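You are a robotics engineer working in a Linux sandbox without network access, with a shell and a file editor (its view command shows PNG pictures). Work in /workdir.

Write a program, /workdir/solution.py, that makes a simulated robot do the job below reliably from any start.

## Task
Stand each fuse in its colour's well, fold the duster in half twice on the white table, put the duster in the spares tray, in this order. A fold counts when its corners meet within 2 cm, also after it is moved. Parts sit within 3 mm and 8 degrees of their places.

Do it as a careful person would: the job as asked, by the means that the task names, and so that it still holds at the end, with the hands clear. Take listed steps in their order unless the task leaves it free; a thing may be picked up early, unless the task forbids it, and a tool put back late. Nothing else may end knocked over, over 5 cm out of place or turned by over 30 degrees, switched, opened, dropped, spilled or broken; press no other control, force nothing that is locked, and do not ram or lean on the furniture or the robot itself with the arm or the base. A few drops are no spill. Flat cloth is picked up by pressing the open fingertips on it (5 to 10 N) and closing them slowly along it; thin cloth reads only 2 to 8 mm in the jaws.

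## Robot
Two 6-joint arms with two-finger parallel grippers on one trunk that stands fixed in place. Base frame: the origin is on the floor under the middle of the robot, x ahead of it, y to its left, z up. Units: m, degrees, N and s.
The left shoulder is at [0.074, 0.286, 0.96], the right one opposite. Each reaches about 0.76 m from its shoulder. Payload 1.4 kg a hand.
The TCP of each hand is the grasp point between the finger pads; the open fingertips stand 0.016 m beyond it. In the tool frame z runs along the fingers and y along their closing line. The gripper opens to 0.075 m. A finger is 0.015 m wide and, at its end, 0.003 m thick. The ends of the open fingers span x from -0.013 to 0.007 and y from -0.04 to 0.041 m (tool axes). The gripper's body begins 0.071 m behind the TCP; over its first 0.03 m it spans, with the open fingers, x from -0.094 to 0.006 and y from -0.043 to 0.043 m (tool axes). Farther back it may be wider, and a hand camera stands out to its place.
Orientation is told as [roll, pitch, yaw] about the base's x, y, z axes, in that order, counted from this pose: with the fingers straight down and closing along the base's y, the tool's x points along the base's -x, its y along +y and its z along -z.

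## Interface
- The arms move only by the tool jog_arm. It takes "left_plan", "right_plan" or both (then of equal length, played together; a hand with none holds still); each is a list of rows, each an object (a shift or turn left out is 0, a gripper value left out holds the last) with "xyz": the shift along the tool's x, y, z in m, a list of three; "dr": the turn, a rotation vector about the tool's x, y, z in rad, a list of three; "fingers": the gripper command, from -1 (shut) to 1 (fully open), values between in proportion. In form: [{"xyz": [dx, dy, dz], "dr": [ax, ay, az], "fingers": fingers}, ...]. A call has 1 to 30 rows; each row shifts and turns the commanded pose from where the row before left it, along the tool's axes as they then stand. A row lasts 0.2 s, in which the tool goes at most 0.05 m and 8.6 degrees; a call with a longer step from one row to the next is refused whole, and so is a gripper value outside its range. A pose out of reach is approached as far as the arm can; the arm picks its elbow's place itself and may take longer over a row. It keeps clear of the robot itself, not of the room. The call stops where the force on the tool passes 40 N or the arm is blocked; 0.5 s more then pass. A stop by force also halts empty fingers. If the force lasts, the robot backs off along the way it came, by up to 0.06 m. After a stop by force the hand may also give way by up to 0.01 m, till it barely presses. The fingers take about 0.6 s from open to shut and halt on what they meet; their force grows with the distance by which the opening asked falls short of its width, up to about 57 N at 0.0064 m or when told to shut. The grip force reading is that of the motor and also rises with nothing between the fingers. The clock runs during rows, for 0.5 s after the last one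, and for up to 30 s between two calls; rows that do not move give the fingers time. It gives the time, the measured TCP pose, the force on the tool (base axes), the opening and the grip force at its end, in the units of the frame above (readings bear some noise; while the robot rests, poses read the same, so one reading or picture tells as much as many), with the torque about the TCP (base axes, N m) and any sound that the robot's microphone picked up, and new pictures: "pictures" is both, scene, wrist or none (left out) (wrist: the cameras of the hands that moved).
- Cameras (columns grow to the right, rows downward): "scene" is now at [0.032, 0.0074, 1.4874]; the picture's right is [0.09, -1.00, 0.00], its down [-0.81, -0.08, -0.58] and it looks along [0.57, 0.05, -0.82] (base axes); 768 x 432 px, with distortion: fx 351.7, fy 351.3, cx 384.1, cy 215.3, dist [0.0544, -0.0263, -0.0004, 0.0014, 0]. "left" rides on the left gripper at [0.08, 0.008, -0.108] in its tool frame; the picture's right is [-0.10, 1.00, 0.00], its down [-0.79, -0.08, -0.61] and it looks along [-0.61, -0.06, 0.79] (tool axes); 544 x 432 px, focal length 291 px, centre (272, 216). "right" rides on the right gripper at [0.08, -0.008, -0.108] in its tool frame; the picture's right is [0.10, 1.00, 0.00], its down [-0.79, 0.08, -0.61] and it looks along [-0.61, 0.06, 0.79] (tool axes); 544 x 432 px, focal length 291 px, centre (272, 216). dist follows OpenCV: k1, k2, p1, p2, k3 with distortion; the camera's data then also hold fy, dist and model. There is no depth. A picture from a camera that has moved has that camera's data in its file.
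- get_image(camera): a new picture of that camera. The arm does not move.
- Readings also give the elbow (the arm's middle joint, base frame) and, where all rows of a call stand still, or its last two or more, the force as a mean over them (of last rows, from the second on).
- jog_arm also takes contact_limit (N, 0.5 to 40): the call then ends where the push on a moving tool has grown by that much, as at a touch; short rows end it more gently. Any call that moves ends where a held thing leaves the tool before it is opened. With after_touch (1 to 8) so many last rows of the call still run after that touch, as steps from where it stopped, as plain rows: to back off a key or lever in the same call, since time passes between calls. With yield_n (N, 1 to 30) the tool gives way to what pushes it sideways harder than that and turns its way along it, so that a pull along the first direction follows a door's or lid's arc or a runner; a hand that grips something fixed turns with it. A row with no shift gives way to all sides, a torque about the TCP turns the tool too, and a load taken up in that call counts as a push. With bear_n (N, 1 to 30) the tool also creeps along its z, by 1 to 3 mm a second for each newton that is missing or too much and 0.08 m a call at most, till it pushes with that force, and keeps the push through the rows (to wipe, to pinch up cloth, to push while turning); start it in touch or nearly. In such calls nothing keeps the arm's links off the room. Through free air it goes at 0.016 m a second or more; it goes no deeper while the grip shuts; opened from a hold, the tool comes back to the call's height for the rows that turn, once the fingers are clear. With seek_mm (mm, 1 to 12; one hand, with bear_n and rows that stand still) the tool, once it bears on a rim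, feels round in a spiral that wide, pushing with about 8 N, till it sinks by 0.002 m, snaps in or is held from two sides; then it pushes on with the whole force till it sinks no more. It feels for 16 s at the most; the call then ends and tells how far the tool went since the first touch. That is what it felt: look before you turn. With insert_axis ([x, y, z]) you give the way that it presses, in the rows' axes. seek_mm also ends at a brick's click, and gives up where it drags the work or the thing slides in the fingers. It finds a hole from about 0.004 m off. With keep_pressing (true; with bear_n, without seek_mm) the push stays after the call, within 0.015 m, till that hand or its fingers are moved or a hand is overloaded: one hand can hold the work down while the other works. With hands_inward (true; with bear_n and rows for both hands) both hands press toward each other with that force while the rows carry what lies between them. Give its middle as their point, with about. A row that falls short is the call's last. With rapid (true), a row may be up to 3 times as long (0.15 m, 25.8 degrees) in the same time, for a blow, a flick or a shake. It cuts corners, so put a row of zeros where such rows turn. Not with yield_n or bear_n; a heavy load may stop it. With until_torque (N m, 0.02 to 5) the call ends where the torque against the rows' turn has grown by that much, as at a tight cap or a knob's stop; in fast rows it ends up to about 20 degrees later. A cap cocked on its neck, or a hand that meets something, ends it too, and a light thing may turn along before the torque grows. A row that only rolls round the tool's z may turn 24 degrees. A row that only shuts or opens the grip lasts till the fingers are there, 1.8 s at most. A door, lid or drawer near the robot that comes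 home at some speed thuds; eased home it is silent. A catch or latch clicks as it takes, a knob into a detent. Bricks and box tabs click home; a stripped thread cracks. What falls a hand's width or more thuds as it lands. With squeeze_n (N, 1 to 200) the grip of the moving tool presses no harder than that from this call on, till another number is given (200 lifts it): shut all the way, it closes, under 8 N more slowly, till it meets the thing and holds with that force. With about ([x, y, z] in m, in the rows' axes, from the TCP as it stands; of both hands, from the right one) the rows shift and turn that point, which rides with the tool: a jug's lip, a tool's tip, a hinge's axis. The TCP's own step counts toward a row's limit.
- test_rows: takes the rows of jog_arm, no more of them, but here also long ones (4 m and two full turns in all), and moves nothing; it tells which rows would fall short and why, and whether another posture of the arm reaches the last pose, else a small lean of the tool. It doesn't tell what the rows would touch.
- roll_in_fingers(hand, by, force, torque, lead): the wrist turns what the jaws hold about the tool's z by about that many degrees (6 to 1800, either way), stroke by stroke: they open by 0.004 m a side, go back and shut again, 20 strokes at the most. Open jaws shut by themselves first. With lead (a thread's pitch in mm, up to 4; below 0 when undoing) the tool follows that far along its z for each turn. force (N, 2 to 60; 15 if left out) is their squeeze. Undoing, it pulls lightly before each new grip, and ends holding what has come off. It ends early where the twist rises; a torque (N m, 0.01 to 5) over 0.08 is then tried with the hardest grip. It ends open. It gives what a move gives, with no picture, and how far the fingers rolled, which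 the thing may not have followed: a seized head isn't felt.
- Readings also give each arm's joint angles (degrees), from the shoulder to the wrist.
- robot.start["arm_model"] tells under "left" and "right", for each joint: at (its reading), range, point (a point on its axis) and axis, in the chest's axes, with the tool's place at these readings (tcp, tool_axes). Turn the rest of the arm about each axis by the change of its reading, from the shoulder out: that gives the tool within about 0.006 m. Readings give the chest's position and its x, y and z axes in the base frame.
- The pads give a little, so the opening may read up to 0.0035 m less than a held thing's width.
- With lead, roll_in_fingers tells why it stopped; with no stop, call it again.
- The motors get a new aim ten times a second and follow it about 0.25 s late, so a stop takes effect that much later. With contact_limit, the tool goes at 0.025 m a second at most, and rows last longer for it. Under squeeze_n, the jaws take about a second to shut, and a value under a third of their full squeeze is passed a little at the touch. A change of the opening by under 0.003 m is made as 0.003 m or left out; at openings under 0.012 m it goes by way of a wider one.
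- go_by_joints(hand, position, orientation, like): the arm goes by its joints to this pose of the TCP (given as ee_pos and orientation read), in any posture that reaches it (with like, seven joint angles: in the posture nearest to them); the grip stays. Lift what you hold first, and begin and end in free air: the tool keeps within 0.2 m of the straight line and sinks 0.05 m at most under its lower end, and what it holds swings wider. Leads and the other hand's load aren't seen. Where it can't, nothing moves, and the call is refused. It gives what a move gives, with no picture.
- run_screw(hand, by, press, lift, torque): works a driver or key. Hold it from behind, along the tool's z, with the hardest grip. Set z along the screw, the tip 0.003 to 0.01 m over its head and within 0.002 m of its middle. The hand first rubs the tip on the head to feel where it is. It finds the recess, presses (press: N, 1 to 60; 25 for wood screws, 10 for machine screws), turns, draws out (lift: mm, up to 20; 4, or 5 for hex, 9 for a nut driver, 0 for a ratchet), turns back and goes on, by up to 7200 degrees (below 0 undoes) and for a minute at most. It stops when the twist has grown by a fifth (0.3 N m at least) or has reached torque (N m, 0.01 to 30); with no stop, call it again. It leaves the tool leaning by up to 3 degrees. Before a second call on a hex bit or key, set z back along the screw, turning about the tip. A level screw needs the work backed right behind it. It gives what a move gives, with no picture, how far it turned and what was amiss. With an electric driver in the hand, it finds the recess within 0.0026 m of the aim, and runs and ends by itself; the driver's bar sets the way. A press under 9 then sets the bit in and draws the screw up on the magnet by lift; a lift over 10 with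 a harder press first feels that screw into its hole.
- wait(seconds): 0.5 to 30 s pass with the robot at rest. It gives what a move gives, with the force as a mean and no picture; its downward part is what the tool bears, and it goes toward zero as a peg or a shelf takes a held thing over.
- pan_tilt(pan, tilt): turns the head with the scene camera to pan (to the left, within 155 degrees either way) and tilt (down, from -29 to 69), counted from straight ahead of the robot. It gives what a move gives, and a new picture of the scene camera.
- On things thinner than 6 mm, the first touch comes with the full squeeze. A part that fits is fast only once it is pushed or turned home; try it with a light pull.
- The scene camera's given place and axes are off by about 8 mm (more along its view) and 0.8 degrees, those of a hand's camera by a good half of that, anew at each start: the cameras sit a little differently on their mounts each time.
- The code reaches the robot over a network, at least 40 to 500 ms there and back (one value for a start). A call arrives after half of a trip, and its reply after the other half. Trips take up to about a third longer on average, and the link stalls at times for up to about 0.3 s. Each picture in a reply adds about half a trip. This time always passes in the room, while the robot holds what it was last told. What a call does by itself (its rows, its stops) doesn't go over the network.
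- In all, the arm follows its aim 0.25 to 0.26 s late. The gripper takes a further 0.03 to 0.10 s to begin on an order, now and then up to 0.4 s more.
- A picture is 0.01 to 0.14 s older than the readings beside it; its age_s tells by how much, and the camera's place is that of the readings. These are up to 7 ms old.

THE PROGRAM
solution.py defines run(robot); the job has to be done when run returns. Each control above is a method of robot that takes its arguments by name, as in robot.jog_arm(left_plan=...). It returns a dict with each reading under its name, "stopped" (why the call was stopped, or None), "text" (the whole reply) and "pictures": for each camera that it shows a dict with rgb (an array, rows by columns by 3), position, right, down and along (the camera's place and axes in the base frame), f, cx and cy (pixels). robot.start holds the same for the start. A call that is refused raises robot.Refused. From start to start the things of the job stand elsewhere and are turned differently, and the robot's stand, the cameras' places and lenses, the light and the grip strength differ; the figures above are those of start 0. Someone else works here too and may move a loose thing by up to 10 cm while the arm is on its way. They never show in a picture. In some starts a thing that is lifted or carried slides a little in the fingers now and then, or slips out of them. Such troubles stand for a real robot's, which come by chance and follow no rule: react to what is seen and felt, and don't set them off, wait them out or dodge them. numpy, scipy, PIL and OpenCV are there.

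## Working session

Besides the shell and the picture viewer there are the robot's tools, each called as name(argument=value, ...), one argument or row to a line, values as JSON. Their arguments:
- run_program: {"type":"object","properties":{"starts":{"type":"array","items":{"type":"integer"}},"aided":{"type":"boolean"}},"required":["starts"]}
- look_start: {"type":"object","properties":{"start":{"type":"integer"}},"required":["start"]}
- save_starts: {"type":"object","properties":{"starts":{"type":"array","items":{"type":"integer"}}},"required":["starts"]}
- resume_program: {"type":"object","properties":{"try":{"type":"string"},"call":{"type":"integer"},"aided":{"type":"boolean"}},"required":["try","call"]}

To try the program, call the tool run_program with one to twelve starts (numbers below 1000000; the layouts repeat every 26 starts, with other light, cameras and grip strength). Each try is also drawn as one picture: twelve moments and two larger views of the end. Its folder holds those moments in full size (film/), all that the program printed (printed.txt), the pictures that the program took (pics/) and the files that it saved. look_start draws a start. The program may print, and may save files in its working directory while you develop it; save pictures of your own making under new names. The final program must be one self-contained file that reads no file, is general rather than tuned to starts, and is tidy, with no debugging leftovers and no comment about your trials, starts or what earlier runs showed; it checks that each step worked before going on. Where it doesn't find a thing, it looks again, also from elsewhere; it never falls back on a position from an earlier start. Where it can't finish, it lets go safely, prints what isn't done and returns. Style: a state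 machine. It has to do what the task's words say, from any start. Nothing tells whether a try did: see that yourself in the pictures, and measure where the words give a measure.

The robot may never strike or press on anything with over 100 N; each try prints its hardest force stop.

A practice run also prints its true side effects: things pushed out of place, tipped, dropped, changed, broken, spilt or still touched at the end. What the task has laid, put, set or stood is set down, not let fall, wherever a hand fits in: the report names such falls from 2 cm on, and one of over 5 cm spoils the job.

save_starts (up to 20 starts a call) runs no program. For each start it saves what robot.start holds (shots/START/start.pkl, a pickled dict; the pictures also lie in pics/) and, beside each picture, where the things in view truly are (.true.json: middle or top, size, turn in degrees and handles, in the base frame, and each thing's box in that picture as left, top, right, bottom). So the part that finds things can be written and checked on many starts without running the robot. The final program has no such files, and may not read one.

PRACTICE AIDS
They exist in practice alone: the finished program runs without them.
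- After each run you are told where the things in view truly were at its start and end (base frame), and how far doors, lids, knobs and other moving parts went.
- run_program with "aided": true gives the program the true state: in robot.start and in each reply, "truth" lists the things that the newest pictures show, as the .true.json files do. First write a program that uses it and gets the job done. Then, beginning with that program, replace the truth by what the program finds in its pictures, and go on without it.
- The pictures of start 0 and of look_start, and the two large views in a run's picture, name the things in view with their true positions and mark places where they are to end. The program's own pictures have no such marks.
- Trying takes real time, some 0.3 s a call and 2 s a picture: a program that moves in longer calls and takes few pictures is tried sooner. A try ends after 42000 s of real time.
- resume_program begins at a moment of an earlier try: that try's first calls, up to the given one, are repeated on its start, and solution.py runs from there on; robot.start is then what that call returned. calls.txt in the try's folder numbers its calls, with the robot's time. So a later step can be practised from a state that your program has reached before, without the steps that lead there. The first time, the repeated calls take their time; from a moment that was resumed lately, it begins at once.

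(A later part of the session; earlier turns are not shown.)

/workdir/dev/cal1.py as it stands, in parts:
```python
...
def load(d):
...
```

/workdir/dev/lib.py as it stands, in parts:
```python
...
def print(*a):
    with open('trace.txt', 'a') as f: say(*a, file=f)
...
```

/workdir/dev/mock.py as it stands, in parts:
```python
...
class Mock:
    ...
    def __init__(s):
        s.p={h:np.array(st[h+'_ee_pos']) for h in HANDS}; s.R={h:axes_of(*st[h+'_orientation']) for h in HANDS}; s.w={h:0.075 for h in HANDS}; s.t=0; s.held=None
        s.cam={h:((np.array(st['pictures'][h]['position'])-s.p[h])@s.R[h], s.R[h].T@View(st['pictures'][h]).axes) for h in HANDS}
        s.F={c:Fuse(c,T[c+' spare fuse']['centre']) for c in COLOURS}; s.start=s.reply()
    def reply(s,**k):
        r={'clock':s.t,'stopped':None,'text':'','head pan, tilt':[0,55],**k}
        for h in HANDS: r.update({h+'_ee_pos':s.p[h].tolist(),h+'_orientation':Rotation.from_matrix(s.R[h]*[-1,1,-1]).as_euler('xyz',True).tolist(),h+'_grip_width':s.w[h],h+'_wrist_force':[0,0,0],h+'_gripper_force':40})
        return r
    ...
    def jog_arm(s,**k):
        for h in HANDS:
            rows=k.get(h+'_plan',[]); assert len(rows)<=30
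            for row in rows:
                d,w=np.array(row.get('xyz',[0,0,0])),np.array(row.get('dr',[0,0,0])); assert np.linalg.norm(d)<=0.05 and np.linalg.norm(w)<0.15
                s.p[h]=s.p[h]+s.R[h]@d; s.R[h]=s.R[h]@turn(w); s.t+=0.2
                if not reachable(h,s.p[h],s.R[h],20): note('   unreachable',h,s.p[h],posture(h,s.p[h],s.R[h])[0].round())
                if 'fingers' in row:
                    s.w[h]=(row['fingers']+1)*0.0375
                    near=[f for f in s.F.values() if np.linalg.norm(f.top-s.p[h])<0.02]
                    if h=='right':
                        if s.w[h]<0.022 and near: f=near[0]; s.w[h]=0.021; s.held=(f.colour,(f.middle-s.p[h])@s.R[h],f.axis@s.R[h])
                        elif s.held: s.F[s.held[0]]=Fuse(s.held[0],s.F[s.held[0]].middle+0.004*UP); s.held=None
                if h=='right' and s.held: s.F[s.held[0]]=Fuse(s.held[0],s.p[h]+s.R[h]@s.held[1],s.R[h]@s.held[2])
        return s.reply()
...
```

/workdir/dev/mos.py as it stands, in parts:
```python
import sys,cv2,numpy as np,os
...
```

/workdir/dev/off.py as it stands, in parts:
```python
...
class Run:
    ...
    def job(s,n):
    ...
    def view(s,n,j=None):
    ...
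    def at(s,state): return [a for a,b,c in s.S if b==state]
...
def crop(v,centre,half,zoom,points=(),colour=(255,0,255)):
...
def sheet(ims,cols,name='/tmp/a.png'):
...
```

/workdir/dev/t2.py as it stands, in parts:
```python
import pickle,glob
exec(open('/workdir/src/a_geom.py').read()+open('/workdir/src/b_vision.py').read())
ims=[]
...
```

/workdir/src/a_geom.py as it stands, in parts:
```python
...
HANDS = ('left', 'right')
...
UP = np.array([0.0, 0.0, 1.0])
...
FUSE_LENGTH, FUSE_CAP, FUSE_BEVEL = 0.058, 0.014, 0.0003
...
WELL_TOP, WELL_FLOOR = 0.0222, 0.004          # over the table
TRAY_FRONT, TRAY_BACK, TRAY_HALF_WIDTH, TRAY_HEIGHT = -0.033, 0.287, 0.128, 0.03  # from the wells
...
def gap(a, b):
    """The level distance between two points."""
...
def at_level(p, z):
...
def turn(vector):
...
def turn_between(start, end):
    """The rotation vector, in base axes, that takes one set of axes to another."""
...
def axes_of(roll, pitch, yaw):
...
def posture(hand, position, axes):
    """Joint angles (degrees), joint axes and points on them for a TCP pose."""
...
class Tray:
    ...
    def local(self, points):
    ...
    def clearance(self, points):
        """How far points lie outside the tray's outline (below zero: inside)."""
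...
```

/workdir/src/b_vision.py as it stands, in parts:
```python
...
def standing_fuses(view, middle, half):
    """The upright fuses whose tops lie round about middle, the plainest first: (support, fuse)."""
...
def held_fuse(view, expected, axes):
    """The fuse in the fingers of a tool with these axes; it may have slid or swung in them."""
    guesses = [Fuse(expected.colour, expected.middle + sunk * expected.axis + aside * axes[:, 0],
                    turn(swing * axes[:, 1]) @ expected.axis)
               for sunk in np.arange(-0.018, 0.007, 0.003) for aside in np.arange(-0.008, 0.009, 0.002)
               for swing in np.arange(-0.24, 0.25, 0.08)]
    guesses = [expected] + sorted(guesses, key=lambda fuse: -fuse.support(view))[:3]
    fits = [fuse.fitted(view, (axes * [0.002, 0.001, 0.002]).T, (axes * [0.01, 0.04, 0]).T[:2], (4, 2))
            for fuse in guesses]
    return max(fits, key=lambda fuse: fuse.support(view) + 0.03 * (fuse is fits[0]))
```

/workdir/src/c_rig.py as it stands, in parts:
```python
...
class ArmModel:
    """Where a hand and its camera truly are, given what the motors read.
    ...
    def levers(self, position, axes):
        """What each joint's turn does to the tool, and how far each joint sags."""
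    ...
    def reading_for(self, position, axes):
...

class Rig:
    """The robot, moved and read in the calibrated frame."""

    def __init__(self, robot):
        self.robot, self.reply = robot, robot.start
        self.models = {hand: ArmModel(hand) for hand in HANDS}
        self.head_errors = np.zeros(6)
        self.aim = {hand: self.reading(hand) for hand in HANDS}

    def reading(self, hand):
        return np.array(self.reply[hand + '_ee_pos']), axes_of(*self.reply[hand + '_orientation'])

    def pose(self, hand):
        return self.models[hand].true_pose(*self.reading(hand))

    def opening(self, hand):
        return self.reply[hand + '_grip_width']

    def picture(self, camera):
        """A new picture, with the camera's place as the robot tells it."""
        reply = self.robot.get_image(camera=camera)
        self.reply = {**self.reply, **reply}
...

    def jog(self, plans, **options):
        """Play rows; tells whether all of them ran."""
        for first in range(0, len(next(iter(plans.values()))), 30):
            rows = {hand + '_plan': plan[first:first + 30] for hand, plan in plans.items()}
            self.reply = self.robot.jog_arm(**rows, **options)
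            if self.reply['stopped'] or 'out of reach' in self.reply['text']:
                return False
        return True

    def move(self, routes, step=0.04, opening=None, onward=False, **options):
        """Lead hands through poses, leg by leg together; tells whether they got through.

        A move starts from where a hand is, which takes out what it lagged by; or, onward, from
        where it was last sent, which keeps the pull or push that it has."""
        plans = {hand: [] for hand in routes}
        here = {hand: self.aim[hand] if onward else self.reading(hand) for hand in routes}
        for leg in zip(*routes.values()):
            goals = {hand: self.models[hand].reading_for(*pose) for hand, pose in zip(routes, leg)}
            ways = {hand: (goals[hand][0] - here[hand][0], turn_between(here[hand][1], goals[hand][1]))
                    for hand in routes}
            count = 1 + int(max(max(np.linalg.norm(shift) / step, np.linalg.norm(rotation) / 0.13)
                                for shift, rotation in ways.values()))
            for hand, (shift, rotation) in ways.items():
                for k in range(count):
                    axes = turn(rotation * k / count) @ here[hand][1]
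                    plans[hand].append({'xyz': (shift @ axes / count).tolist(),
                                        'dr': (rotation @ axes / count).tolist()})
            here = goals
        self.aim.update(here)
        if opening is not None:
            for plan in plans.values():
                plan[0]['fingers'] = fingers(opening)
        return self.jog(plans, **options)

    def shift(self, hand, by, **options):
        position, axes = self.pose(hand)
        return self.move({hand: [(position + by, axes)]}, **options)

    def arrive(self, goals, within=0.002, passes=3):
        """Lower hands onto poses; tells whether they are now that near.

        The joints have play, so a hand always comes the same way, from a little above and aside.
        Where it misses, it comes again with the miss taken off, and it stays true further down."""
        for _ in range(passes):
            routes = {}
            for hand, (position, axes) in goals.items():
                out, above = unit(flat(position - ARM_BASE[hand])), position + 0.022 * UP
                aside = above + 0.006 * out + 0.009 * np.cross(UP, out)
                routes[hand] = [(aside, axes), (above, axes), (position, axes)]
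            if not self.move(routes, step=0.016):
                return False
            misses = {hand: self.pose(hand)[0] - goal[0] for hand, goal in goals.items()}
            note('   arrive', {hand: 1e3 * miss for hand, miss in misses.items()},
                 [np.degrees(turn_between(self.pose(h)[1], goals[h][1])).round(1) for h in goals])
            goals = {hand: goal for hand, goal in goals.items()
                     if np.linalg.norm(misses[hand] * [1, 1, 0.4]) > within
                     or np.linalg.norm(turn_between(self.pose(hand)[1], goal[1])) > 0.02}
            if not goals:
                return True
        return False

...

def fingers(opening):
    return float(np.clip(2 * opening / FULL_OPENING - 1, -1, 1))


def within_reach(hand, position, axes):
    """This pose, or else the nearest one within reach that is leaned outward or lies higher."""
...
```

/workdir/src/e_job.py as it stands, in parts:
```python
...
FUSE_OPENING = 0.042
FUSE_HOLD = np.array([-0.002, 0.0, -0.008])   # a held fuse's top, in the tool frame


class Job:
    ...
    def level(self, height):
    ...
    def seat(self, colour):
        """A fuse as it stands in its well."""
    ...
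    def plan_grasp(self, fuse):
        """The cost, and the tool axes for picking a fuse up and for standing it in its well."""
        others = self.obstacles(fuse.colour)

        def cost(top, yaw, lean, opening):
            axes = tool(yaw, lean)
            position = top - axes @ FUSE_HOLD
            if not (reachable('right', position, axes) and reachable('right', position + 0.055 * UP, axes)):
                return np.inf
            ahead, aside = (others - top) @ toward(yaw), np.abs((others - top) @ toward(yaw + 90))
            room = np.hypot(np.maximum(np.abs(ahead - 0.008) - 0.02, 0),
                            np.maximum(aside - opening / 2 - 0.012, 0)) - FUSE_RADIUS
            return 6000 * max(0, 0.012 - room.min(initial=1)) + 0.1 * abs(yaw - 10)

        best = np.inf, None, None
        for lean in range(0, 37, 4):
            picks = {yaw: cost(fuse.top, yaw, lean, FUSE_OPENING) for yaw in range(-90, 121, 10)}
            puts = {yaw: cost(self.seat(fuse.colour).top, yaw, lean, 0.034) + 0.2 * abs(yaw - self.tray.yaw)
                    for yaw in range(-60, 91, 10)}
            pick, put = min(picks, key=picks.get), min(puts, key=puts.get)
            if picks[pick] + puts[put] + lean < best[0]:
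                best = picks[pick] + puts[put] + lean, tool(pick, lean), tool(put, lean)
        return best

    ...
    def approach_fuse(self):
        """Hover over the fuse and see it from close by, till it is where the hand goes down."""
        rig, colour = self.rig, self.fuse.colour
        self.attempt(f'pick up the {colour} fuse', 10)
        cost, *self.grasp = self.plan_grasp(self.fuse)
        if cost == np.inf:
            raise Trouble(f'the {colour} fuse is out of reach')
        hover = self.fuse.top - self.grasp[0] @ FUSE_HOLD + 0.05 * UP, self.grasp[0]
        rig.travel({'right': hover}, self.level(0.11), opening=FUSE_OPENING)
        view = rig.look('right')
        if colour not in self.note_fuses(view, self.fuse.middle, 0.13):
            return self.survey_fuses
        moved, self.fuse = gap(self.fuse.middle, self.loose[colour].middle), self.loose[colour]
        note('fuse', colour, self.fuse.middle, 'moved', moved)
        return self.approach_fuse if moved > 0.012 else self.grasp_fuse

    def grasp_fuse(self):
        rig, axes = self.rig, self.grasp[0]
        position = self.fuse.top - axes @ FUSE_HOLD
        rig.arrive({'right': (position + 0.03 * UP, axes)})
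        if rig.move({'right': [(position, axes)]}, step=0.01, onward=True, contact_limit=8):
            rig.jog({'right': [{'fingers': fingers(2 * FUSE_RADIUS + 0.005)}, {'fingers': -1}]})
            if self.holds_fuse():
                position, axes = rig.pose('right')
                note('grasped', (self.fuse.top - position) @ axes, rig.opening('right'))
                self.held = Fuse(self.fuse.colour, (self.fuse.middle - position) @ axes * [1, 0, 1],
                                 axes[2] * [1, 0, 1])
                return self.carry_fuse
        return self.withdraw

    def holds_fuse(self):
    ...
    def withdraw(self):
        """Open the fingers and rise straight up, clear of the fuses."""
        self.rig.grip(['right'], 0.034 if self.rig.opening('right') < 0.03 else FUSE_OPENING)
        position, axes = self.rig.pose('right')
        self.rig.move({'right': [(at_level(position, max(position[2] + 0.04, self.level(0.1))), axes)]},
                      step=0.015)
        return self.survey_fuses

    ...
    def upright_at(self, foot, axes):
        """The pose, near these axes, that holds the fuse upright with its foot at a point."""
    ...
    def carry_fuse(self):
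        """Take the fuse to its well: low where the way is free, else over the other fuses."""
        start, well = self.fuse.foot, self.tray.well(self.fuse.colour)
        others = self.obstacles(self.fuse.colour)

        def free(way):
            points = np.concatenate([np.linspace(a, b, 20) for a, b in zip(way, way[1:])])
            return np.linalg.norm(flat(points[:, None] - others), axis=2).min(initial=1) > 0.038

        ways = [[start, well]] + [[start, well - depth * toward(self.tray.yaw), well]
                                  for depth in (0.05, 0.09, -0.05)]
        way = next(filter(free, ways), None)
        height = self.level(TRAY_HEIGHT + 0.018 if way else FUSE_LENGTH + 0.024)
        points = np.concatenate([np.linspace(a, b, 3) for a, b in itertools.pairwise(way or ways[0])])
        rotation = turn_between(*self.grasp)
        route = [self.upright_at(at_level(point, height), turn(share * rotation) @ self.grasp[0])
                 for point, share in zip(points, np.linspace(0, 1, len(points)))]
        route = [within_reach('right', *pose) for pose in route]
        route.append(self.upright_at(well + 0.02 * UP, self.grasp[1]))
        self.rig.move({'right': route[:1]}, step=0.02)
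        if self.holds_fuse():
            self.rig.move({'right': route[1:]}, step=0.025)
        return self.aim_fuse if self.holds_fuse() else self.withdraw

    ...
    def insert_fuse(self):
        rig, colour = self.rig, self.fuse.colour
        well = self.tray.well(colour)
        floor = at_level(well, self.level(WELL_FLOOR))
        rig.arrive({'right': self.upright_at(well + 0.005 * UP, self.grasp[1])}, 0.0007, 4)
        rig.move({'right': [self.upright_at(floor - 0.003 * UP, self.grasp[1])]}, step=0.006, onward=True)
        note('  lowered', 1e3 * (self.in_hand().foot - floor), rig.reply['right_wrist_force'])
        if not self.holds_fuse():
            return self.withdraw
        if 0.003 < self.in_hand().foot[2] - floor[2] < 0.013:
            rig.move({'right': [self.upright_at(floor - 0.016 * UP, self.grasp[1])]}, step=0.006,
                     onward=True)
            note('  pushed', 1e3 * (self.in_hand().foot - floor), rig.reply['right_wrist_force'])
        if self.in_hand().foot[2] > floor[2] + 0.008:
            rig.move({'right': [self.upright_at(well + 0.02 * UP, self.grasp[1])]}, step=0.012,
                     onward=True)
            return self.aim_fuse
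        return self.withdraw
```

```bash
cd /workdir && cat > dev/calls.py <<'E'
import pickle,sys,glob,numpy as np
np.set_printoptions(precision=1,suppress=True,linewidth=200)
d=(glob.glob(f'/workdir/runs/{sys.argv[1]}') or glob.glob(f'/workdir/runs/{sys.argv[1]}*'))[0]; L=pickle.load(open(d+'/log.pkl','rb'))
for rng in sys.argv[2:]:
  a,b=(list(map(int,rng.split('-')))*2)[:2]
  for n in range(a,b+1):
    if n not in L: continue
    name,kw,r=L[n]
    for h in ('left','right'):
      if h+'_plan' in kw:
        rows=kw[h+'_plan']; print(n,'t%.1f'%r['clock'],h[0],len(rows),'rows',1e3*np.sum([x.get('xyz',[0,0,0]) for x in rows],0,float),'->',1e3*np.array(r[h+'_ee_pos']),r[h+'_orientation'],'F',r[h+'_wrist_force'],'w',r[h+'_grip_width'],r[h+'_gripper_force'],(r['stopped'] or '')[:50])
E
python dev/calls.py 012_start10 35-37 53-56 74-77 96-98; python dev/calls.py 012_start5 53-55 64-65 126-127; grep -vE "pic|arrive|seated" runs/012_start10/trace.txt | cut -c1-170 | sed -n '63,90p'; python dev/mos.py 012_start10 3 1 49r 58s 80s 92r 106s 118r
```

```text
35 t55.4 r 2 rows [0. 0. 0.] -> [ 329.7 -295.2  790.2] [2.3, 1.3, -19.1] F [0.4, 0.8, 0.3] w 0.0211 53.5 
36 t56.9 r 3 rows [  1.6   2.2 -49.1] -> [ 326.9 -295.3  830.4] [2.0, 2.0, -19.1] F [-0.9, 1.2, -1.3] w 0.0211 53.5 
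37 t58.9 r 7 rows [-54.7 103.8  -0.6] -> [ 397.2 -197.9  842.9] [2.8, -0.5, 10.4] F [0.8, 0.3, -0.3] w 0.0211 53.0 
53 t83.4 r 2 rows [0. 0. 0.] -> [ 307.3 -249.9  790.2] [2.3, 0.7, 11.0] F [-0.1, -0.1, 1.8] w 0.0211 53.0 
54 t84.9 r 3 rows [  1.1   2.6 -49.2] -> [ 302.3 -250.7  830.7] [2.4, 1.4, 11.1] F [-2.1, -0.4, -1.3] w 0.0 40.2 stopped in row 3 (right hand): the held thing left
55 t86.0 r 1 rows [0. 0. 0.] -> [ 303.4 -250.2  830.7] [2.4, 1.2, 11.1] F [0.4, 0.2, -0.2] w 0.0341 0.1 
56 t87.2 r 3 rows [  1.5   1.7 -40.8] -> [ 299.3 -250.   866.2] [2.4, 2.1, 11.3] F [0.0, 0.2, -0.9] w 0.0341 0.0 
74 t113.1 r 2 rows [0. 0. 0.] -> [ 360.  -416.4  788.6] [2.6, 0.3, -9.0] F [0.9, -0.4, 2.1] w 0.0209 53.2 
75 t114.3 r 3 rows [  0.9   2.4 -48.8] -> [ 354.8 -414.2  825.5] [2.8, 1.4, -9.0] F [0.4, 0.3, -1.6] w 0.0209 53.3 
76 t115.8 r 7 rows [-64.1 117.5  -2.1] -> [ 406.7 -332.7  847.9] [2.5, -1.3, 5.5] F [-2.6, 0.0, -0.4] w 0.0 41.3 stopped in row 5 (right hand): the held thing left
77 t116.8 r 1 rows [0. 0. 0.] -> [ 407.2 -333.1  848.1] [2.5, -1.5, 5.5] F [-0.8, -0.9, 0.1] w 0.0341 0.0 
96 t144.2 r 2 rows [0. 0. 0.] -> [ 338.7 -364.8  790.1] [2.3, -0.3, 0.8] F [0.1, 0.5, 0.8] w 0.0209 53.0 
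97 t145.5 r 3 rows [  0.3   2.5 -49. ] -> [ 334.9 -363.4  828.8] [3.0, 0.6, 1.1] F [1.3, -0.3, -1.2] w 0.0209 52.9 
98 t148.1 r 10 rows [-111.9  -47.4   -6.3] -> [ 449.  -400.3  843.6] [2.2, -2.0, 11.2] F [-2.2, 0.2, -0.6] w 0.0209 53.3 
53 t93.6 r 2 rows [0. 0. 0.] -> [ 272.9 -344.5  789.8] [0.3, 1.5, 25.1] F [-0.1, 0.7, 1.6] w 0.021 51.2 
54 t95.3 r 3 rows [  0.7  -0.2 -48.9] -> [ 268.7 -344.8  830.8] [1.0, 2.5, 25.7] F [1.4, 0.2, 0.1] w 0.0 37.8 stopped in row 3 (right hand): the held thing left
55 t96.5 r 1 rows [0. 0. 0.] -> [ 269.2 -344.5  830.5] [1.0, 2.4, 25.7] F [0.5, -0.5, -0.5] w 0.034 0.1 
64 t113.0 r 2 rows [0. 0. 0.] -> [ 397.3 -154.7  787.2] [-0.6, 1.0, 5.3] F [0.0, -0.2, 2.4] w 0.021 51.2 
65 t114.5 r 3 rows [  0.7   0.9 -48.4] -> [ 393.8 -155.6  824.3] [-0.8, 2.0, 5.6] F [0.2, 0.1, 0.5] w 0.0 40.1 stopped in row 3 (right hand): the held thing left
126 t219.0 r 3 rows [  0.4   0.1 -48.4] -> [ 380.1 -161.6  825.4] [-1.0, 2.3, 5.7] F [1.0, 0.3, -1.3] w 0.0218 0.1 
127 t219.8 r 14 rows [  25.3 -148.    -5.9] -> [ 381.3 -164.6  830.8] [-0.8, 1.4, 5.5] F [2.3, 0.8, -0.8] w 0.0 38.3 stopped in row 1 (right hand): the held thing left
#122 t=184 carry_fuse
#124 t=188 aim_fuse
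in hand 0.7169 [-0.0019 -0.0007 0.0035] [0.1748 3.46 -0.0001]
tray moved 0.001398
#125 t=188 insert_fuse
  lowered [2.5857 -0.4891 -3.1768] (-0.9, -0.1, 0.5)
#129 t=195 withdraw
#131 t=198 survey_fuses
survey {'green', 'white', 'red'} {blue: [0.3837 -0.3743 0.7655]}
#133 t=201 search_fuses
#143 t=215 choose_fuse
#143 t=215 approach_fuse
fuse blue [0.3856 -0.373 0.7655] moved 0.006237
#145 t=217 grasp_fuse
grasped [-0.0038 -0 -0.0101] 0.0211
#149 t=224 carry_fuse
  #150 ! stopped in row 3 (right hand): the held thing left the tool; the commanded pose is now the measured one
#150 t=226 withdraw
  #151 ! heard: thud
#152 t=228 survey_fuses
survey {'green', 'white', 'red'} {}
#154 t=230 search_fuses
#164 t=244 survey_fuses
survey {'green', 'white', 'red'} {}
#166 t=247 search_fuses
#176 t=260 survey_fuses
survey {'green', 'white', 'red'} {}
#178 t=263 search_fuses
```

View /tmp/a.png

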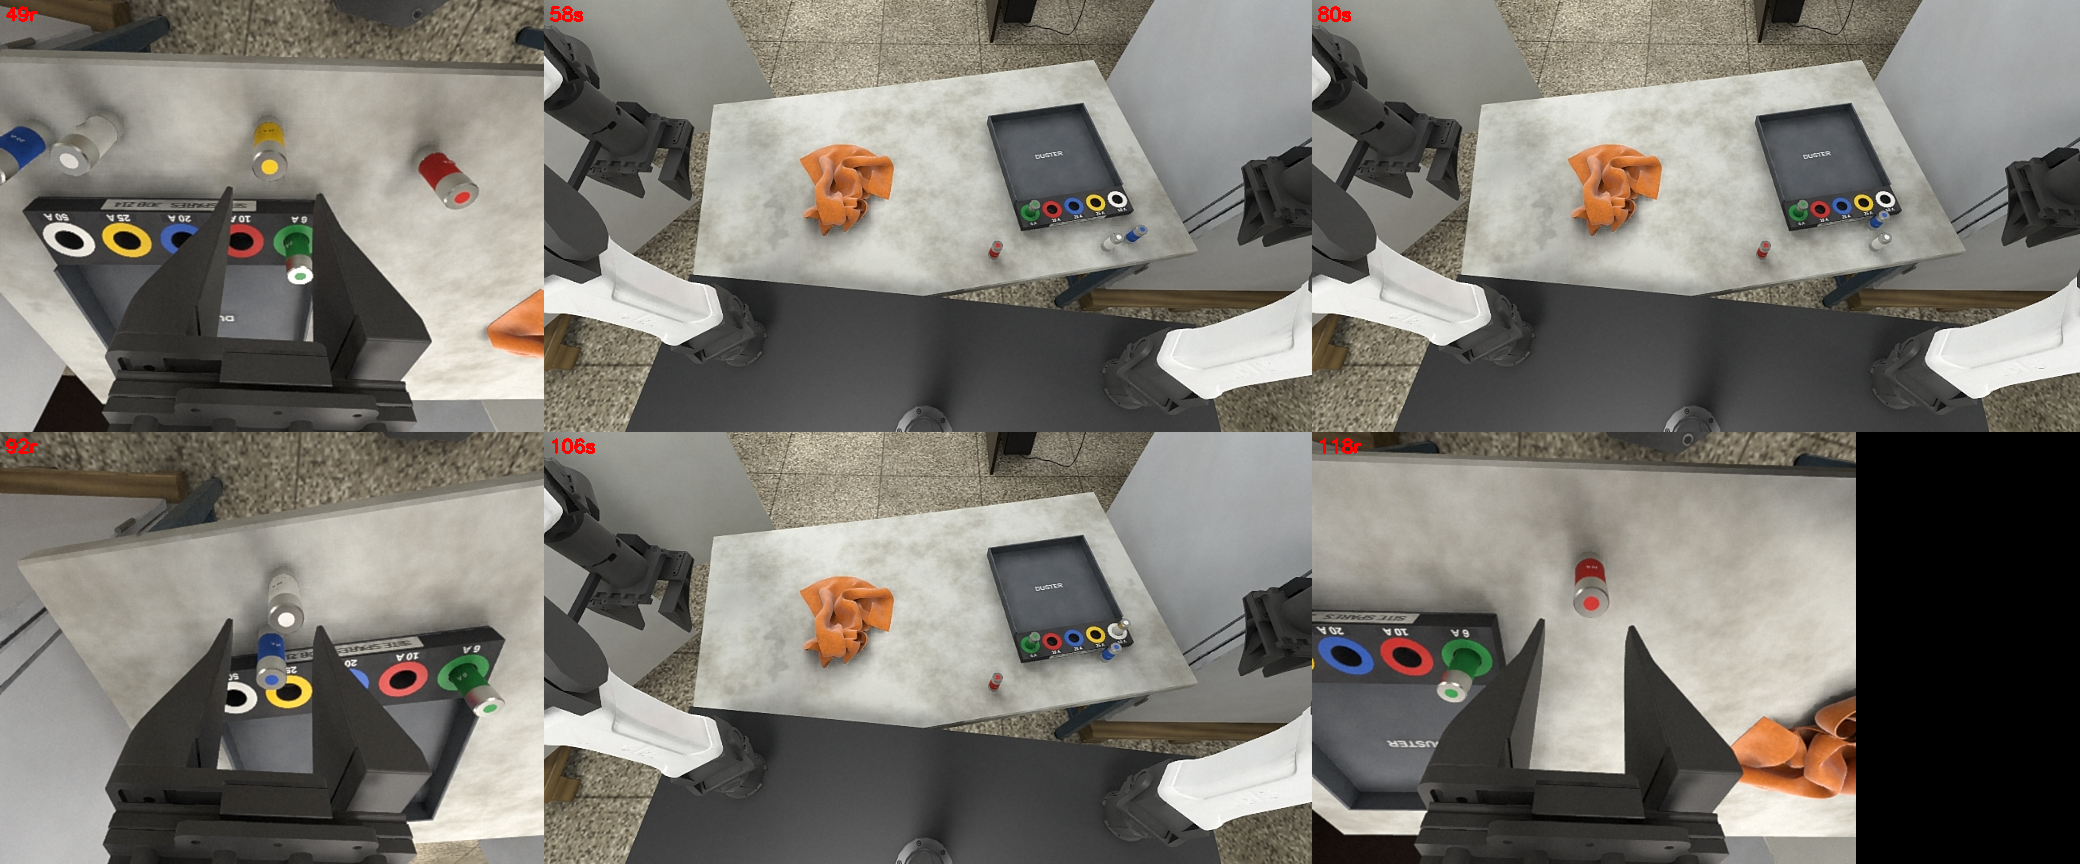

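```bash
cd /workdir && grep -vE "pic|seated" runs/012_start23/trace.txt | awk '/insert_fuse/{c++} c>=3&&c<=5' | grep -E "arrive|lowered|in hand|insert|pushed" | cut -c1-120 | head -24; python - <<'E'
import pickle,numpy as np,re
np.set_printoptions(precision=1,suppress=True,linewidth=200)
L=pickle.load(open('runs/012_start23/log.pkl','rb'))
n0=[int(l.split()[0]) for l in open('runs/012_start23/states.txt') if l.split()[1]=='insert_fuse'][2]
for n in range(n0+1,n0+15):
    name,kw,r=L[n]
    if name=='jog_arm':
        rows=kw['right_plan']; print(n,len(rows),1e3*np.sum([x.get('xyz',[0,0,0]) for x in rows],0),np.degrees(np.sum([x.get('dr',[0,0,0]) for x in rows],0)),1e3*np.array(r['right_ee_pos']),r['right_orientation'],r['right_joint angles'],r['right_wrist_force'])
E
grep -vE "pic|arrive|seated" runs/012_start3/trace.txt | cut -c1-200 | sed -n '4,9p'; grep -vE "pic|arrive|seated" runs/012_start2/trace.txt | cut -c1-200 | sed -n '4,9p'
```

```text
#74 t=120 insert_fuse
   arrive {right: [-7.7107 3.2958 -9.0435]} ([0.2 -3 -0.4])
   arrive {right: [1.2203 1.9247 2.2582]} ([-0.2 0.5 -0.3])
   arrive {right: [1.0136 -0.1047 0.2594]} ([-0.2 0.5 0])
   arrive {right: [1.2533 0.0604 2.4669]} ([-0.2 0.3 0])
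  lowered [5.9822 -0.6727 12.2038] (-0.9, 0.8, 2.2)
  pushed [6.1642 -0.7735 11.5005] (0.4, -0.8, 7.8)
in hand 0.6807 [0.0007 0.0005 -0.0013] [0.1172 -0.5013 -0.0142]
#82 t=132 insert_fuse
   arrive {right: [1.5811 1.3634 10.3802]} ([-0.1 0.6 -0.1])
   arrive {right: [-0.3748 -0.2923 0.7183]} ([-0.2 0.1 -0])
  lowered [7.4292 -1.4624 13.8741] (-0.1, -0.1, 1.5)
in hand 0.6938 [-0.0001 -0.0005 -0] [0.1952 -0.3391 -0.016]
#87 t=140 insert_fuse
   arrive {right: [0.2138 0.0928 7.6947]} ([-0.1 0.4 0])
   arrive {right: [2.5849 0.0097 7.0621]} ([0.3 0.8 0.1])
   arrive {right: [-0.1077 0.0339 -6.6499]} ([-0.1 -0.6 -0])
   arrive {right: [-4.9395 0.3823 -7.3858]} ([-0.3 -1.5 -0.1])
  lowered [-5.8563 0.3617 13.924] (2.2, 0.3, 8.9)
in hand 0.7267 [0.0004 0.0002 -0.0001] [0.0054 0.3494 0.0063]
75 4 [ 5.4  7.4 25.4] [-1.8 -1.5 -0.7] [ 525.7 -380.   811.4] [0.1, -3.4, 13.3] [-8.3, 60.7, 0.0, 51.1, 65.0, 88.7, -21.5] [1.4, 0.0, 2.7]
76 6 [-6.8 -4.8 -9.4] [ 0.4 -3.   0.3] [ 534.6 -381.2  823.4] [-0.2, -6.9, 13.3] [-8.6, 58.3, 0.0, 52.7, 62.5, 87.6, -21.8] [-0.3, 0.9, -0.3]
77 5 [ 1.7 -1.7  2.2] [0.1 0.5 0.3] [ 534.5 -383.3  821.4] [-0.2, -6.9, 13.0] [-8.8, 58.5, 0.0, 52.7, 62.4, 87.6, -21.6] [1.9, -0.2, -0.7]
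78 5 [0.9 0.4 0.3] [ 0.1  0.5 -0. ] [ 534.6 -383.1  823.6] [-0.2, -6.7, 13.0] [-8.8, 58.6, 0.0, 52.1, 63.1, 87.7, -21.7] [2.0, -0.2, -0.4]
79 5 [ 2.1 -0.2 26.3] [-0.  0.  0.] [ 538.7 -383.8  810.2] [-0.6, -7.7, 13.1] [-8.8, 59.2, 0.0, 53.9, 59.5, 87.7, -21.7] [-0.9, 0.8, 2.2]
80 3 [ 1.1 -0.1 13. ] [-0.  0.  0.] [ 538.9 -383.9  809.5] [-0.6, -7.7, 13.1] [-8.8, 59.3, 0.0, 53.9, 59.4, 87.7, -21.7] [0.4, -0.8, 7.8]
81 5 [ -4.2   0.4 -54.3] [ 0. -0. -0.] [ 531.  -383.4  825.4] [0.2, -5.8, 12.9] [-8.9, 58.8, 0.0, 51.3, 64.6, 87.7, -21.7] [1.0, -0.7, -1.0]
83 5 [-2.1 -2.4  5.9] [ 0.4 -0.1 -0.1] [ 535.4 -383.8  830.3] [-0.2, -6.5, 13.1] [-8.8, 59.1, 0.0, 49.5, 65.3, 87.8, -21.8] [-0.3, 0.1, -0.5]
84 4 [ 2.5 -1.1 10.4] [-0.   0.6  0.1] [ 533.8 -385.6  820.5] [0.0, -6.0, 13.0] [-9.1, 59.7, 0.0, 50.7, 64.0, 87.8, -22.0] [2.1, 0.5, -0.6]
85 5 [ 1.8 -0.2 26.3] [-0.  0.  0.] [ 540.6 -386.5  810.7] [-0.7, -7.5, 13.1] [-9.0, 60.1, 0.0, 52.1, 60.6, 87.8, -21.9] [-0.1, -0.1, 1.5]
86 4 [ -2.8   0.4 -41.3] [ 0. -0. -0.] [ 534.8 -385.1  829.6] [-0.1, -6.0, 13.0] [-9.0, 59.8, 0.0, 48.5, 66.2, 87.8, -21.9] [-1.7, 0.6, -1.9]
88 4 [ 1.5 -0.2  9.8] [-0.1  0.5  0. ] [ 534.2 -385.3  827.5] [0.0, -5.9, 13.0] [-9.0, 59.8, 0.0, 48.8, 65.9, 87.8, -21.9] [1.5, 0.0, 0.4]
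#28 t=43 survey_fuses
survey set() {red: [0.2704 -0.1659 0.7669], yellow: [0.2858 -0.2157 0.7669], blue: [0.3114 -0.4196 0.7669], white: [0.3015 -0.3302 0.7669]}
#29 t=43 search_fuses
#31 t=46 choose_fuse
#31 t=46 approach_fuse
fuse blue [0.311 -0.4206 0.7669] moved 0.0005637
#28 t=41 survey_fuses
survey set() {blue: [0.519 -0.4358 0.7573], green: [0.3754 -0.2443 0.7573], yellow: [0.3672 -0.1857 0.7573], white: [0.4089 -0.3561 0.7573]}
#29 t=41 search_fuses
#31 t=45 choose_fuse
#31 t=45 approach_fuse
fuse blue [0.5192 -0.4376 0.7573] moved 0.001821
```

```bash
cd /workdir && cat > dev/t7.py <<'E'
exec(open('/workdir/dev/off.py').read())
np.set_printoptions(precision=2)
for s in (2,3,7,13,20,23):
    r=Run(f'012_start{s}'); st=pickle.load(open(f'shots/{s}/start.pkl','rb')); h='right'
    p,R=np.array(st[h+'_ee_pos']),axes_of(*st[h+'_orientation']); rows=[]; prev=posture(h,p,R)[0]; last=prev
    for n in sorted(r.L):
        name,kw,rep=r.L[n]
        if h+'_plan' not in kw: continue
        sign=np.zeros(6); run_=np.zeros(6)
        for row in kw[h+'_plan']:
            p=p+R@row.get('xyz',[0,0,0]); R=R@turn(row.get('dr',[0,0,0])); c=posture(h,p,R)[0]; d=c-last; last=c
            for j in range(6):
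                if abs(d[j])>1e-3:
                    run_[j]=run_[j]+d[j] if np.sign(d[j])==np.sign(run_[j]) else d[j]
        if rep['stopped'] or 'reach' in rep['text']: break
        a=posture(h,np.array(rep[h+'_ee_pos']),axes_of(*rep[h+'_orientation']))[0]
        load=ArmModel(h).levers(p,R)[2][1]/0.018
        rows.append(np.r_[c-a,run_,load])
    X=np.array(rows); print(s,len(X))
    for j in range(6):
        o=[]
        for sg in (1,-1):
            m=X[:,6+j]*sg>4
            if m.sum()>2:
                o.append('%+d: %.2f sd %.2f n%d'%(sg,np.median(X[m,j]),X[m,j].std(),m.sum())+(' fit %s'%np.polyfit(X[m,12],X[m,j],1) if j==1 else ''))
        if s in(2,23) or j in(1,2,3): print('   J',j+1,*o,'range',X[:,j].min().round(2),X[:,j].max().round(2))
print(X[:,12].min(),X[:,12].max())
E
python dev/t7.py
```

```text
2 104
   J 1 +1: 0.26 sd 0.17 n6 -1: -0.08 sd 0.12 n9 range -0.36 0.53
   J 2 +1: 0.55 sd 0.39 n14 fit [-0.32  0.87] -1: -0.93 sd 0.24 n10 fit [ 0.22 -1.06] range -1.65 2.41
   J 3 +1: 0.62 sd 0.46 n41 -1: -0.98 sd 0.71 n13 range -2.48 2.5
   J 4 +1: 0.87 sd 0.41 n22 -1: -0.28 sd 0.56 n62 range -3.11 1.86
   J 5 range -0.72 0.74
   J 6 +1: 0.50 sd 0.25 n6 -1: -0.07 sd 0.18 n10 range -0.45 0.86
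3 84
   J 2 +1: 0.83 sd 0.29 n18 fit [-0.38  1.  ] -1: -0.50 sd 0.29 n16 fit [-1.29  0.2 ] range -1.2 1.7
   J 3 +1: 0.43 sd 0.40 n9 -1: -0.69 sd 0.53 n10 range -1.48 1.18
   J 4 +1: 0.59 sd 0.33 n17 -1: -0.46 sd 0.33 n47 range -1.41 1.06
7 81
   J 2 +1: 0.61 sd 0.19 n15 fit [-0.42  0.92] -1: -0.72 sd 0.27 n12 fit [-1.08 -0.05] range -1.54 1.24
   J 3 +1: 0.18 sd 0.32 n24 -1: -0.66 sd 0.42 n10 range -1.8 0.86
   J 4 +1: 1.03 sd 0.26 n18 -1: -0.28 sd 0.31 n42 range -1.15 1.6
13 87
   J 2 +1: 0.68 sd 0.27 n16 fit [0.32 0.44] -1: -0.96 sd 0.31 n15 fit [-1.14 -0.2 ] range -1.39 2.63
   J 3 +1: 0.46 sd 0.42 n29 -1: -0.76 sd 0.40 n10 range -1.47 1.74
   J 4 +1: 0.94 sd 0.32 n18 -1: -0.41 sd 0.58 n47 range -3.73 1.72
20 83
   J 2 +1: 0.65 sd 0.29 n16 fit [-0.11  0.68] -1: -0.92 sd 0.34 n15 fit [-1.84  0.3 ] range -1.28 1.18
   J 3 +1: 0.70 sd 0.37 n17 -1: -0.66 sd 0.25 n7 range -1.12 1.57
   J 4 +1: 0.69 sd 0.27 n17 -1: -0.67 sd 0.29 n46 range -1.35 1.17
23 111
   J 1 +1: 0.12 sd 0.12 n6 -1: -0.35 sd 0.18 n9 range -0.61 0.34
   J 2 +1: 0.72 sd 0.37 n13 fit [0.29 0.44] -1: -0.96 sd 0.33 n12 fit [-1.35 -0.06] range -1.66 2.51
   J 3 +1: 0.32 sd 0.62 n43 -1: -0.76 sd 0.61 n16 range -1.8 1.76
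   J 4 +1: 0.74 sd 0.31 n24 -1: -0.63 sd 0.60 n62 range -3.64 1.52
   J 5 range -0.7 0.92
   J 6 +1: 0.46 sd 0.19 n6 -1: -0.43 sd 0.18 n12 range -0.76 0.8
0.49023734174885847 0.9988553502869848
```

```bash
cd /workdir && python - <<'E'
s=open('src/c_rig.py').read()
old=s[s.index("class Rig:"):s.index("    def reading(self")]
s=s.replace(old,'''class Rig:
    """The robot, moved and read in the calibrated frame.

    Friction holds each joint back from its command by up to its play. The rig keeps count of this
    slack and takes it up wherever a joint has to turn round."""
    PLAY = np.radians([0.2, 0.75, 0.58, 0.6, 0.35, 0.35])

    def __init__(self, robot):
        self.robot, self.reply = robot, robot.start
        self.models = {hand: ArmModel(hand) for hand in HANDS}
        self.head_errors = np.zeros(6)
        self.aim = {hand: (self.reading(hand), np.zeros(6)) for hand in HANDS}

''')
old=s[s.index("    def jog(self"):s.index("    def shift(self")]
s=s.replace(old,'''    def jog(self, plans, **options):
        """Play rows; tells whether all of them ran."""
        for first in range(0, len(next(iter(plans.values()))), 30):
            rows = {hand + '_plan': plan[first:first + 30] for hand, plan in plans.items()}
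            self.reply = self.robot.jog_arm(**rows, **options)
            cut = bool(self.reply['stopped']) or 'out of reach' in self.reply['text']
            if cut or 'bear_n' in options:
                self.aim.update({hand: (self.reading(hand), np.zeros(6)) for hand in plans})
            if cut:
                return False
        return True

    def rows(self, hand, poses):
        """The rows that lead a hand through poses (as read), from the first of them on."""
        angles = np.radians([posture(hand, *pose)[0] for pose in poses])
        aim, slack = self.aim[hand]
        slack = np.clip(slack + np.radians(posture(hand, *aim)[0]) - angles[0], -self.PLAY, self.PLAY)
        rows, sent = [], None
        for pose, change in zip(poses, np.diff(angles, axis=0, prepend=angles[:1])):
            slack = np.clip(slack + np.clip(8 * change, -self.PLAY, self.PLAY), -self.PLAY, self.PLAY)
            command = jointed(hand, *pose, slack)
            if sent:
                rows.append({'xyz': ((command[0] - sent[0]) @ sent[1]).tolist(),
                             'dr': (turn_between(sent[1], command[1]) @ sent[1]).tolist()})
            sent = command
        self.aim[hand] = poses[-1], slack
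        return rows

    def move(self, routes, step=0.034, opening=None, onward=False, **options):
        """Lead hands through poses, leg by leg together; tells whether they got through.

        A move starts from where a hand is, which takes out what it missed by; or, onward, from
        where it was last sent, which keeps the pull or push that it has."""
        paths = {hand: [self.aim[hand][0] if onward else self.reading(hand)] for hand in routes}
        for leg in zip(*routes.values()):
            ways = {}
            for hand, pose in zip(routes, leg):
                start, goal = paths[hand][-1], self.models[hand].reading_for(*pose)
                ways[hand] = start, goal[0] - start[0], turn_between(start[1], goal[1])
            count = 1 + int(max(max(np.linalg.norm(shift) / step, np.linalg.norm(rotation) / 0.11)
                                for _, shift, rotation in ways.values()))
            for hand, (start, shift, rotation) in ways.items():
                paths[hand] += [(start[0] + share * shift, turn(share * rotation) @ start[1])
                                for share in np.arange(1, count + 1) / count]
        plans = {hand: self.rows(hand, path) for hand, path in paths.items()}
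        if opening is not None:
            for plan in plans.values():
                plan[0]['fingers'] = fingers(opening)
        return self.jog(plans, **options)

''')
old=s[s.index("        The joints have play, so a hand always"):s.index("                return False\n            misses")]
s=s.replace(old,'''        Every joint comes from the side that it would go on from, so that a hand stays true
        further down. A hand that misses comes again, with the miss taken off."""
        for _ in range(passes):
            routes = {}
            for hand, goal in goals.items():
                shifts, turns, _ = self.models[hand].levers(*goal)
                rates = np.linalg.solve(np.hstack([shifts, turns]).T, [*-UP, 0, 0, 0])
                routes[hand] = [jointed(hand, *goal, np.where(rates < -0.1, 2, -2) * self.PLAY), goal]
            if not self.move(routes, step=0.006):
''')
s=s.replace('''def fingers(opening):''','''def jointed(hand, position, axes, changes):
    """A pose after small changes (rad) of the joints."""
    _, joints, points = posture(hand, position, axes)
    return position + changes @ np.cross(joints, position - points), turn(changes @ joints) @ axes


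def fingers(opening):''')
open('src/c_rig.py','w').write(s)

s=open('src/e_job.py').read()
s=s.replace("FUSE_HOLD = np.array([-0.002, 0.0, -0.008])   # a held fuse's top, in the tool frame\n",'''

def fuse_hold(fuse, axes):
    """The TCP for gripping a standing fuse: as deep as its well lets the fingers go."""
    return fuse.top - 0.017 * UP - axes @ [-0.004, 0.0, -0.001]
''')
s=s.replace("def cost(top, yaw, lean, opening):","def cost(fuse, yaw, lean, opening):").replace("position = top - axes @ FUSE_HOLD","position, top = fuse_hold(fuse, axes), fuse.top")
s=s.replace("cost(fuse.top, yaw,","cost(fuse, yaw,").replace("cost(self.seat(fuse.colour).top, yaw","cost(self.seat(fuse.colour), yaw")
s=s.replace("hover = self.fuse.top - self.grasp[0] @ FUSE_HOLD + 0.05 * UP","hover = fuse_hold(self.fuse, self.grasp[0]) + 0.06 * UP")
s=s.replace("position = self.fuse.top - axes @ FUSE_HOLD","position = fuse_hold(self.fuse, axes)").replace("(position + 0.03 * UP, axes)","(position + 0.04 * UP, axes)").replace("position + 0.055 * UP, axes)","position + 0.06 * UP, axes)")
s=s.replace("max(position[2] + 0.04, self.level(0.1))","max(position[2] + 0.05, self.level(0.1))")
old=s[s.index("        height = self.level(TRAY_HEIGHT + 0.018"):s.index("        return self.aim_fuse if self.holds_fuse()")]
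s=s.replace(old,'''        points = np.concatenate([np.linspace(a, b, 2 + int(gap(a, b) / 0.012))[1:]
                                 for a, b in itertools.pairwise([start] + (way or ways[0]))])
        depth, _ = self.tray.local(points)
        ground = np.where(depth > 0.01, TRAY_HEIGHT, WELL_TOP)
        ground = np.clip(ground + 0.02 - self.tray.clearance(points), 0, ground) if way else FUSE_LENGTH + 0.004
        points[:, 2] = self.level(ground + 0.012)
        rotation = turn_between(*self.grasp)
        route = [within_reach('right', *self.upright_at(point, turn(share * rotation) @ self.grasp[0]))
                 for point, share in zip(points, np.linspace(0, 1, len(points)))]
        route.append(self.upright_at(well + 0.012 * UP, self.grasp[1]))
        self.rig.move({'right': route}, step=0.02)
''')
s=s.replace("well + 0.005 * UP","well + 0.004 * UP").replace("self.upright_at(well + 0.02 * UP","self.upright_at(well + 0.012 * UP")
s=s.replace("for sunk in np.arange(-0.018, 0.007, 0.003)","for sunk in np.arange(-0.027, 0.007, 0.003)")
open('src/e_job.py','w').write(s)
s=open('src/b_vision.py').read()
s=s.replace("for sunk in np.arange(-0.018, 0.007, 0.003)","for sunk in np.arange(-0.027, 0.007, 0.003)")
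open('src/b_vision.py','w').write(s)
E
python dev/build.py && python dev/mock.py 23; grep -E "unreach|Trace|Error" /tmp/mock/trace.txt | head
cat > dev/t8.py <<'E'
exec(open('/workdir/dev/off.py').read())
ims=[]
for s,c in ((3,'green'),(2,'red')):
    r=Run(f'012_start{s}'); n=r.at('search_fuses')[0]; j=r.job(n); v=r.view(n,j)
    print([(f.colour,round(float(sc),2),f.middle.round(3)) for sc,f in standing_fuses(v,j.tray.point(0,0.05,FUSE_LENGTH),0.36)][:8])
    ims.append(crop(v,j.tray.point(-0.06,0.08),60,5))
sheet(ims,2)
E
python dev/t8.py
```

```text
1154 lines
Stopped: could not pick up the yellow fuse
Not done: stand the fuses in their wells; fold the duster twice; put the duster in the tray
time 55.627357006073
[('red', 0.64, array([ 0.27 , -0.166,  0.767])), ('yellow', 0.59, array([ 0.286, -0.216,  0.767])), ('blue', 0.56, array([ 0.311, -0.42 ,  0.767])), ('white', 0.5, array([ 0.301, -0.33 ,  0.767])), ('white', 0.26, array([ 0.19 , -0.146,  0.767])), ('white', 0.23, array([ 0.204, -0.107,  0.767])), ('white', 0.19, array([ 0.19 , -0.008,  0.767])), ('white', 0.01, array([ 0.338, -0.203,  0.767]))]
[('blue', 0.67, array([ 0.519, -0.436,  0.757])), ('green', 0.65, array([ 0.375, -0.244,  0.757])), ('yellow', 0.61, array([ 0.367, -0.186,  0.757])), ('white', 0.51, array([ 0.409, -0.356,  0.757])), ('white', 0.23, array([ 0.243, -0.08 ,  0.757])), ('yellow', 0.09, array([ 0.227, -0.525,  0.757]))]
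```

View /tmp/a.png

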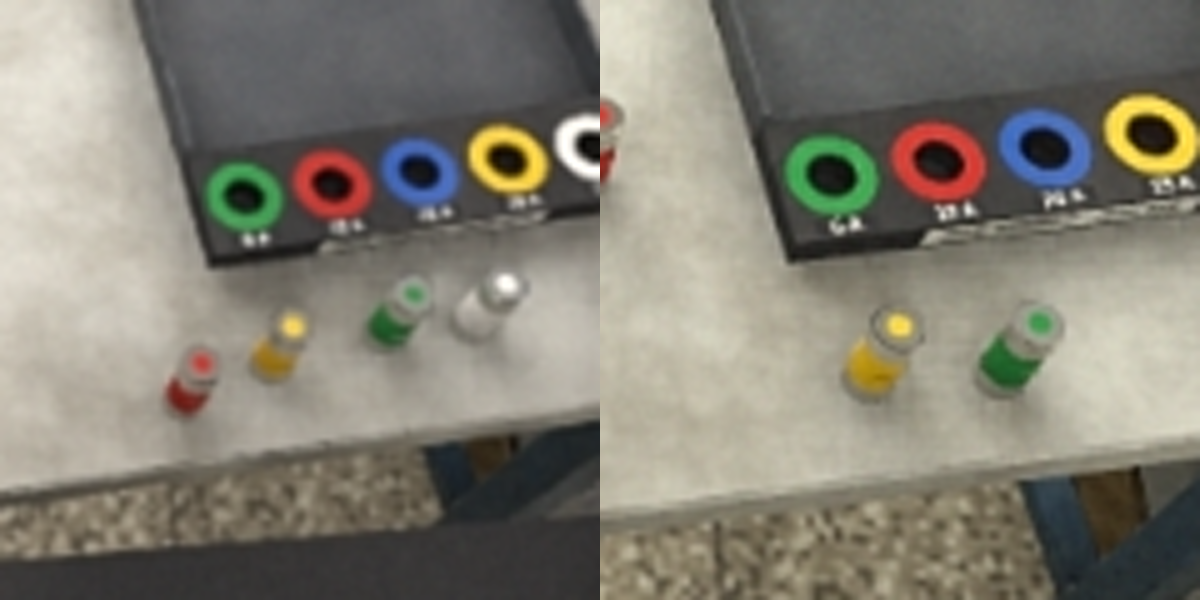

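```bash
cd /workdir && python - <<'E'
s=open('dev/mock.py').read()
s=s.replace("s.p[h]=s.p[h]+s.R[h]@d; s.R[h]=s.R[h]@turn(w); s.t+=0.2","""cp,cR=s.c[h]; s.c[h]=cp+cR@d,cR@turn(w); s.t+=0.2; q=np.radians(posture(h,*s.c[h])[0])
                s.a[h]=np.clip(s.a.get(h,q),q-1.15*Rig.PLAY,q+1.15*Rig.PLAY); s.p[h],s.R[h]=jointed(h,*s.c[h],s.a[h]-q)""")
s=s.replace("s.t=0; s.held=None","s.t=0; s.held=None; s.c={h:(s.p[h],s.R[h]) for h in HANDS}; s.a={}").replace("s.p[h])<0.02]","s.p[h])<0.03]")
s=s.replace("s.F[s.held[0]].middle+0.004*UP)","at_level(s.F[s.held[0]].middle,0.773))")
open('dev/mock.py','w').write(s)
E
python dev/mock.py 23; grep -E "unreach|Trace|Error|arrive|lowered" /tmp/mock/trace.txt | head -12
```

```text
Not done: fold the duster twice; put the duster in the tray
time 9.07422661781311
   arrive {right: [-0.0991 0.263 -0.022]} ([-0 0 -0])
   arrive {right: [0.2013 -0.7588 0.7559]} ([0.1 -0 -0])
   arrive {right: [-0.124 0.006 -0.3933]} ([-0 -0 -0])
  lowered [-0.151 0.0315 -3.4133] (0, 0, 0)
   arrive {right: [-0.2913 0.4885 -0.2999]} ([-0.1 -0.1 -0])
   arrive {right: [-0.3631 0.6358 -0.3357]} ([-0.1 -0.1 -0])
   arrive {right: [-0.3524 0.6392 -0.3423]} ([-0.1 -0.1 -0])
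   arrive {right: [-0.3417 0.6426 -0.3488]} ([-0.1 -0.1 -0])
   arrive {right: [-0.331 0.6459 -0.3551]} ([-0.1 -0.1 -0])
  lowered [-0.3823 0.7761 -3.3777] (0, 0, 0)
   arrive {right: [-0.0599 -0.2534 -0.1166]} ([0.1 -0 -0.1])
   arrive {right: [0.2082 0.0858 0.7396]} ([-0 -0 0])
```

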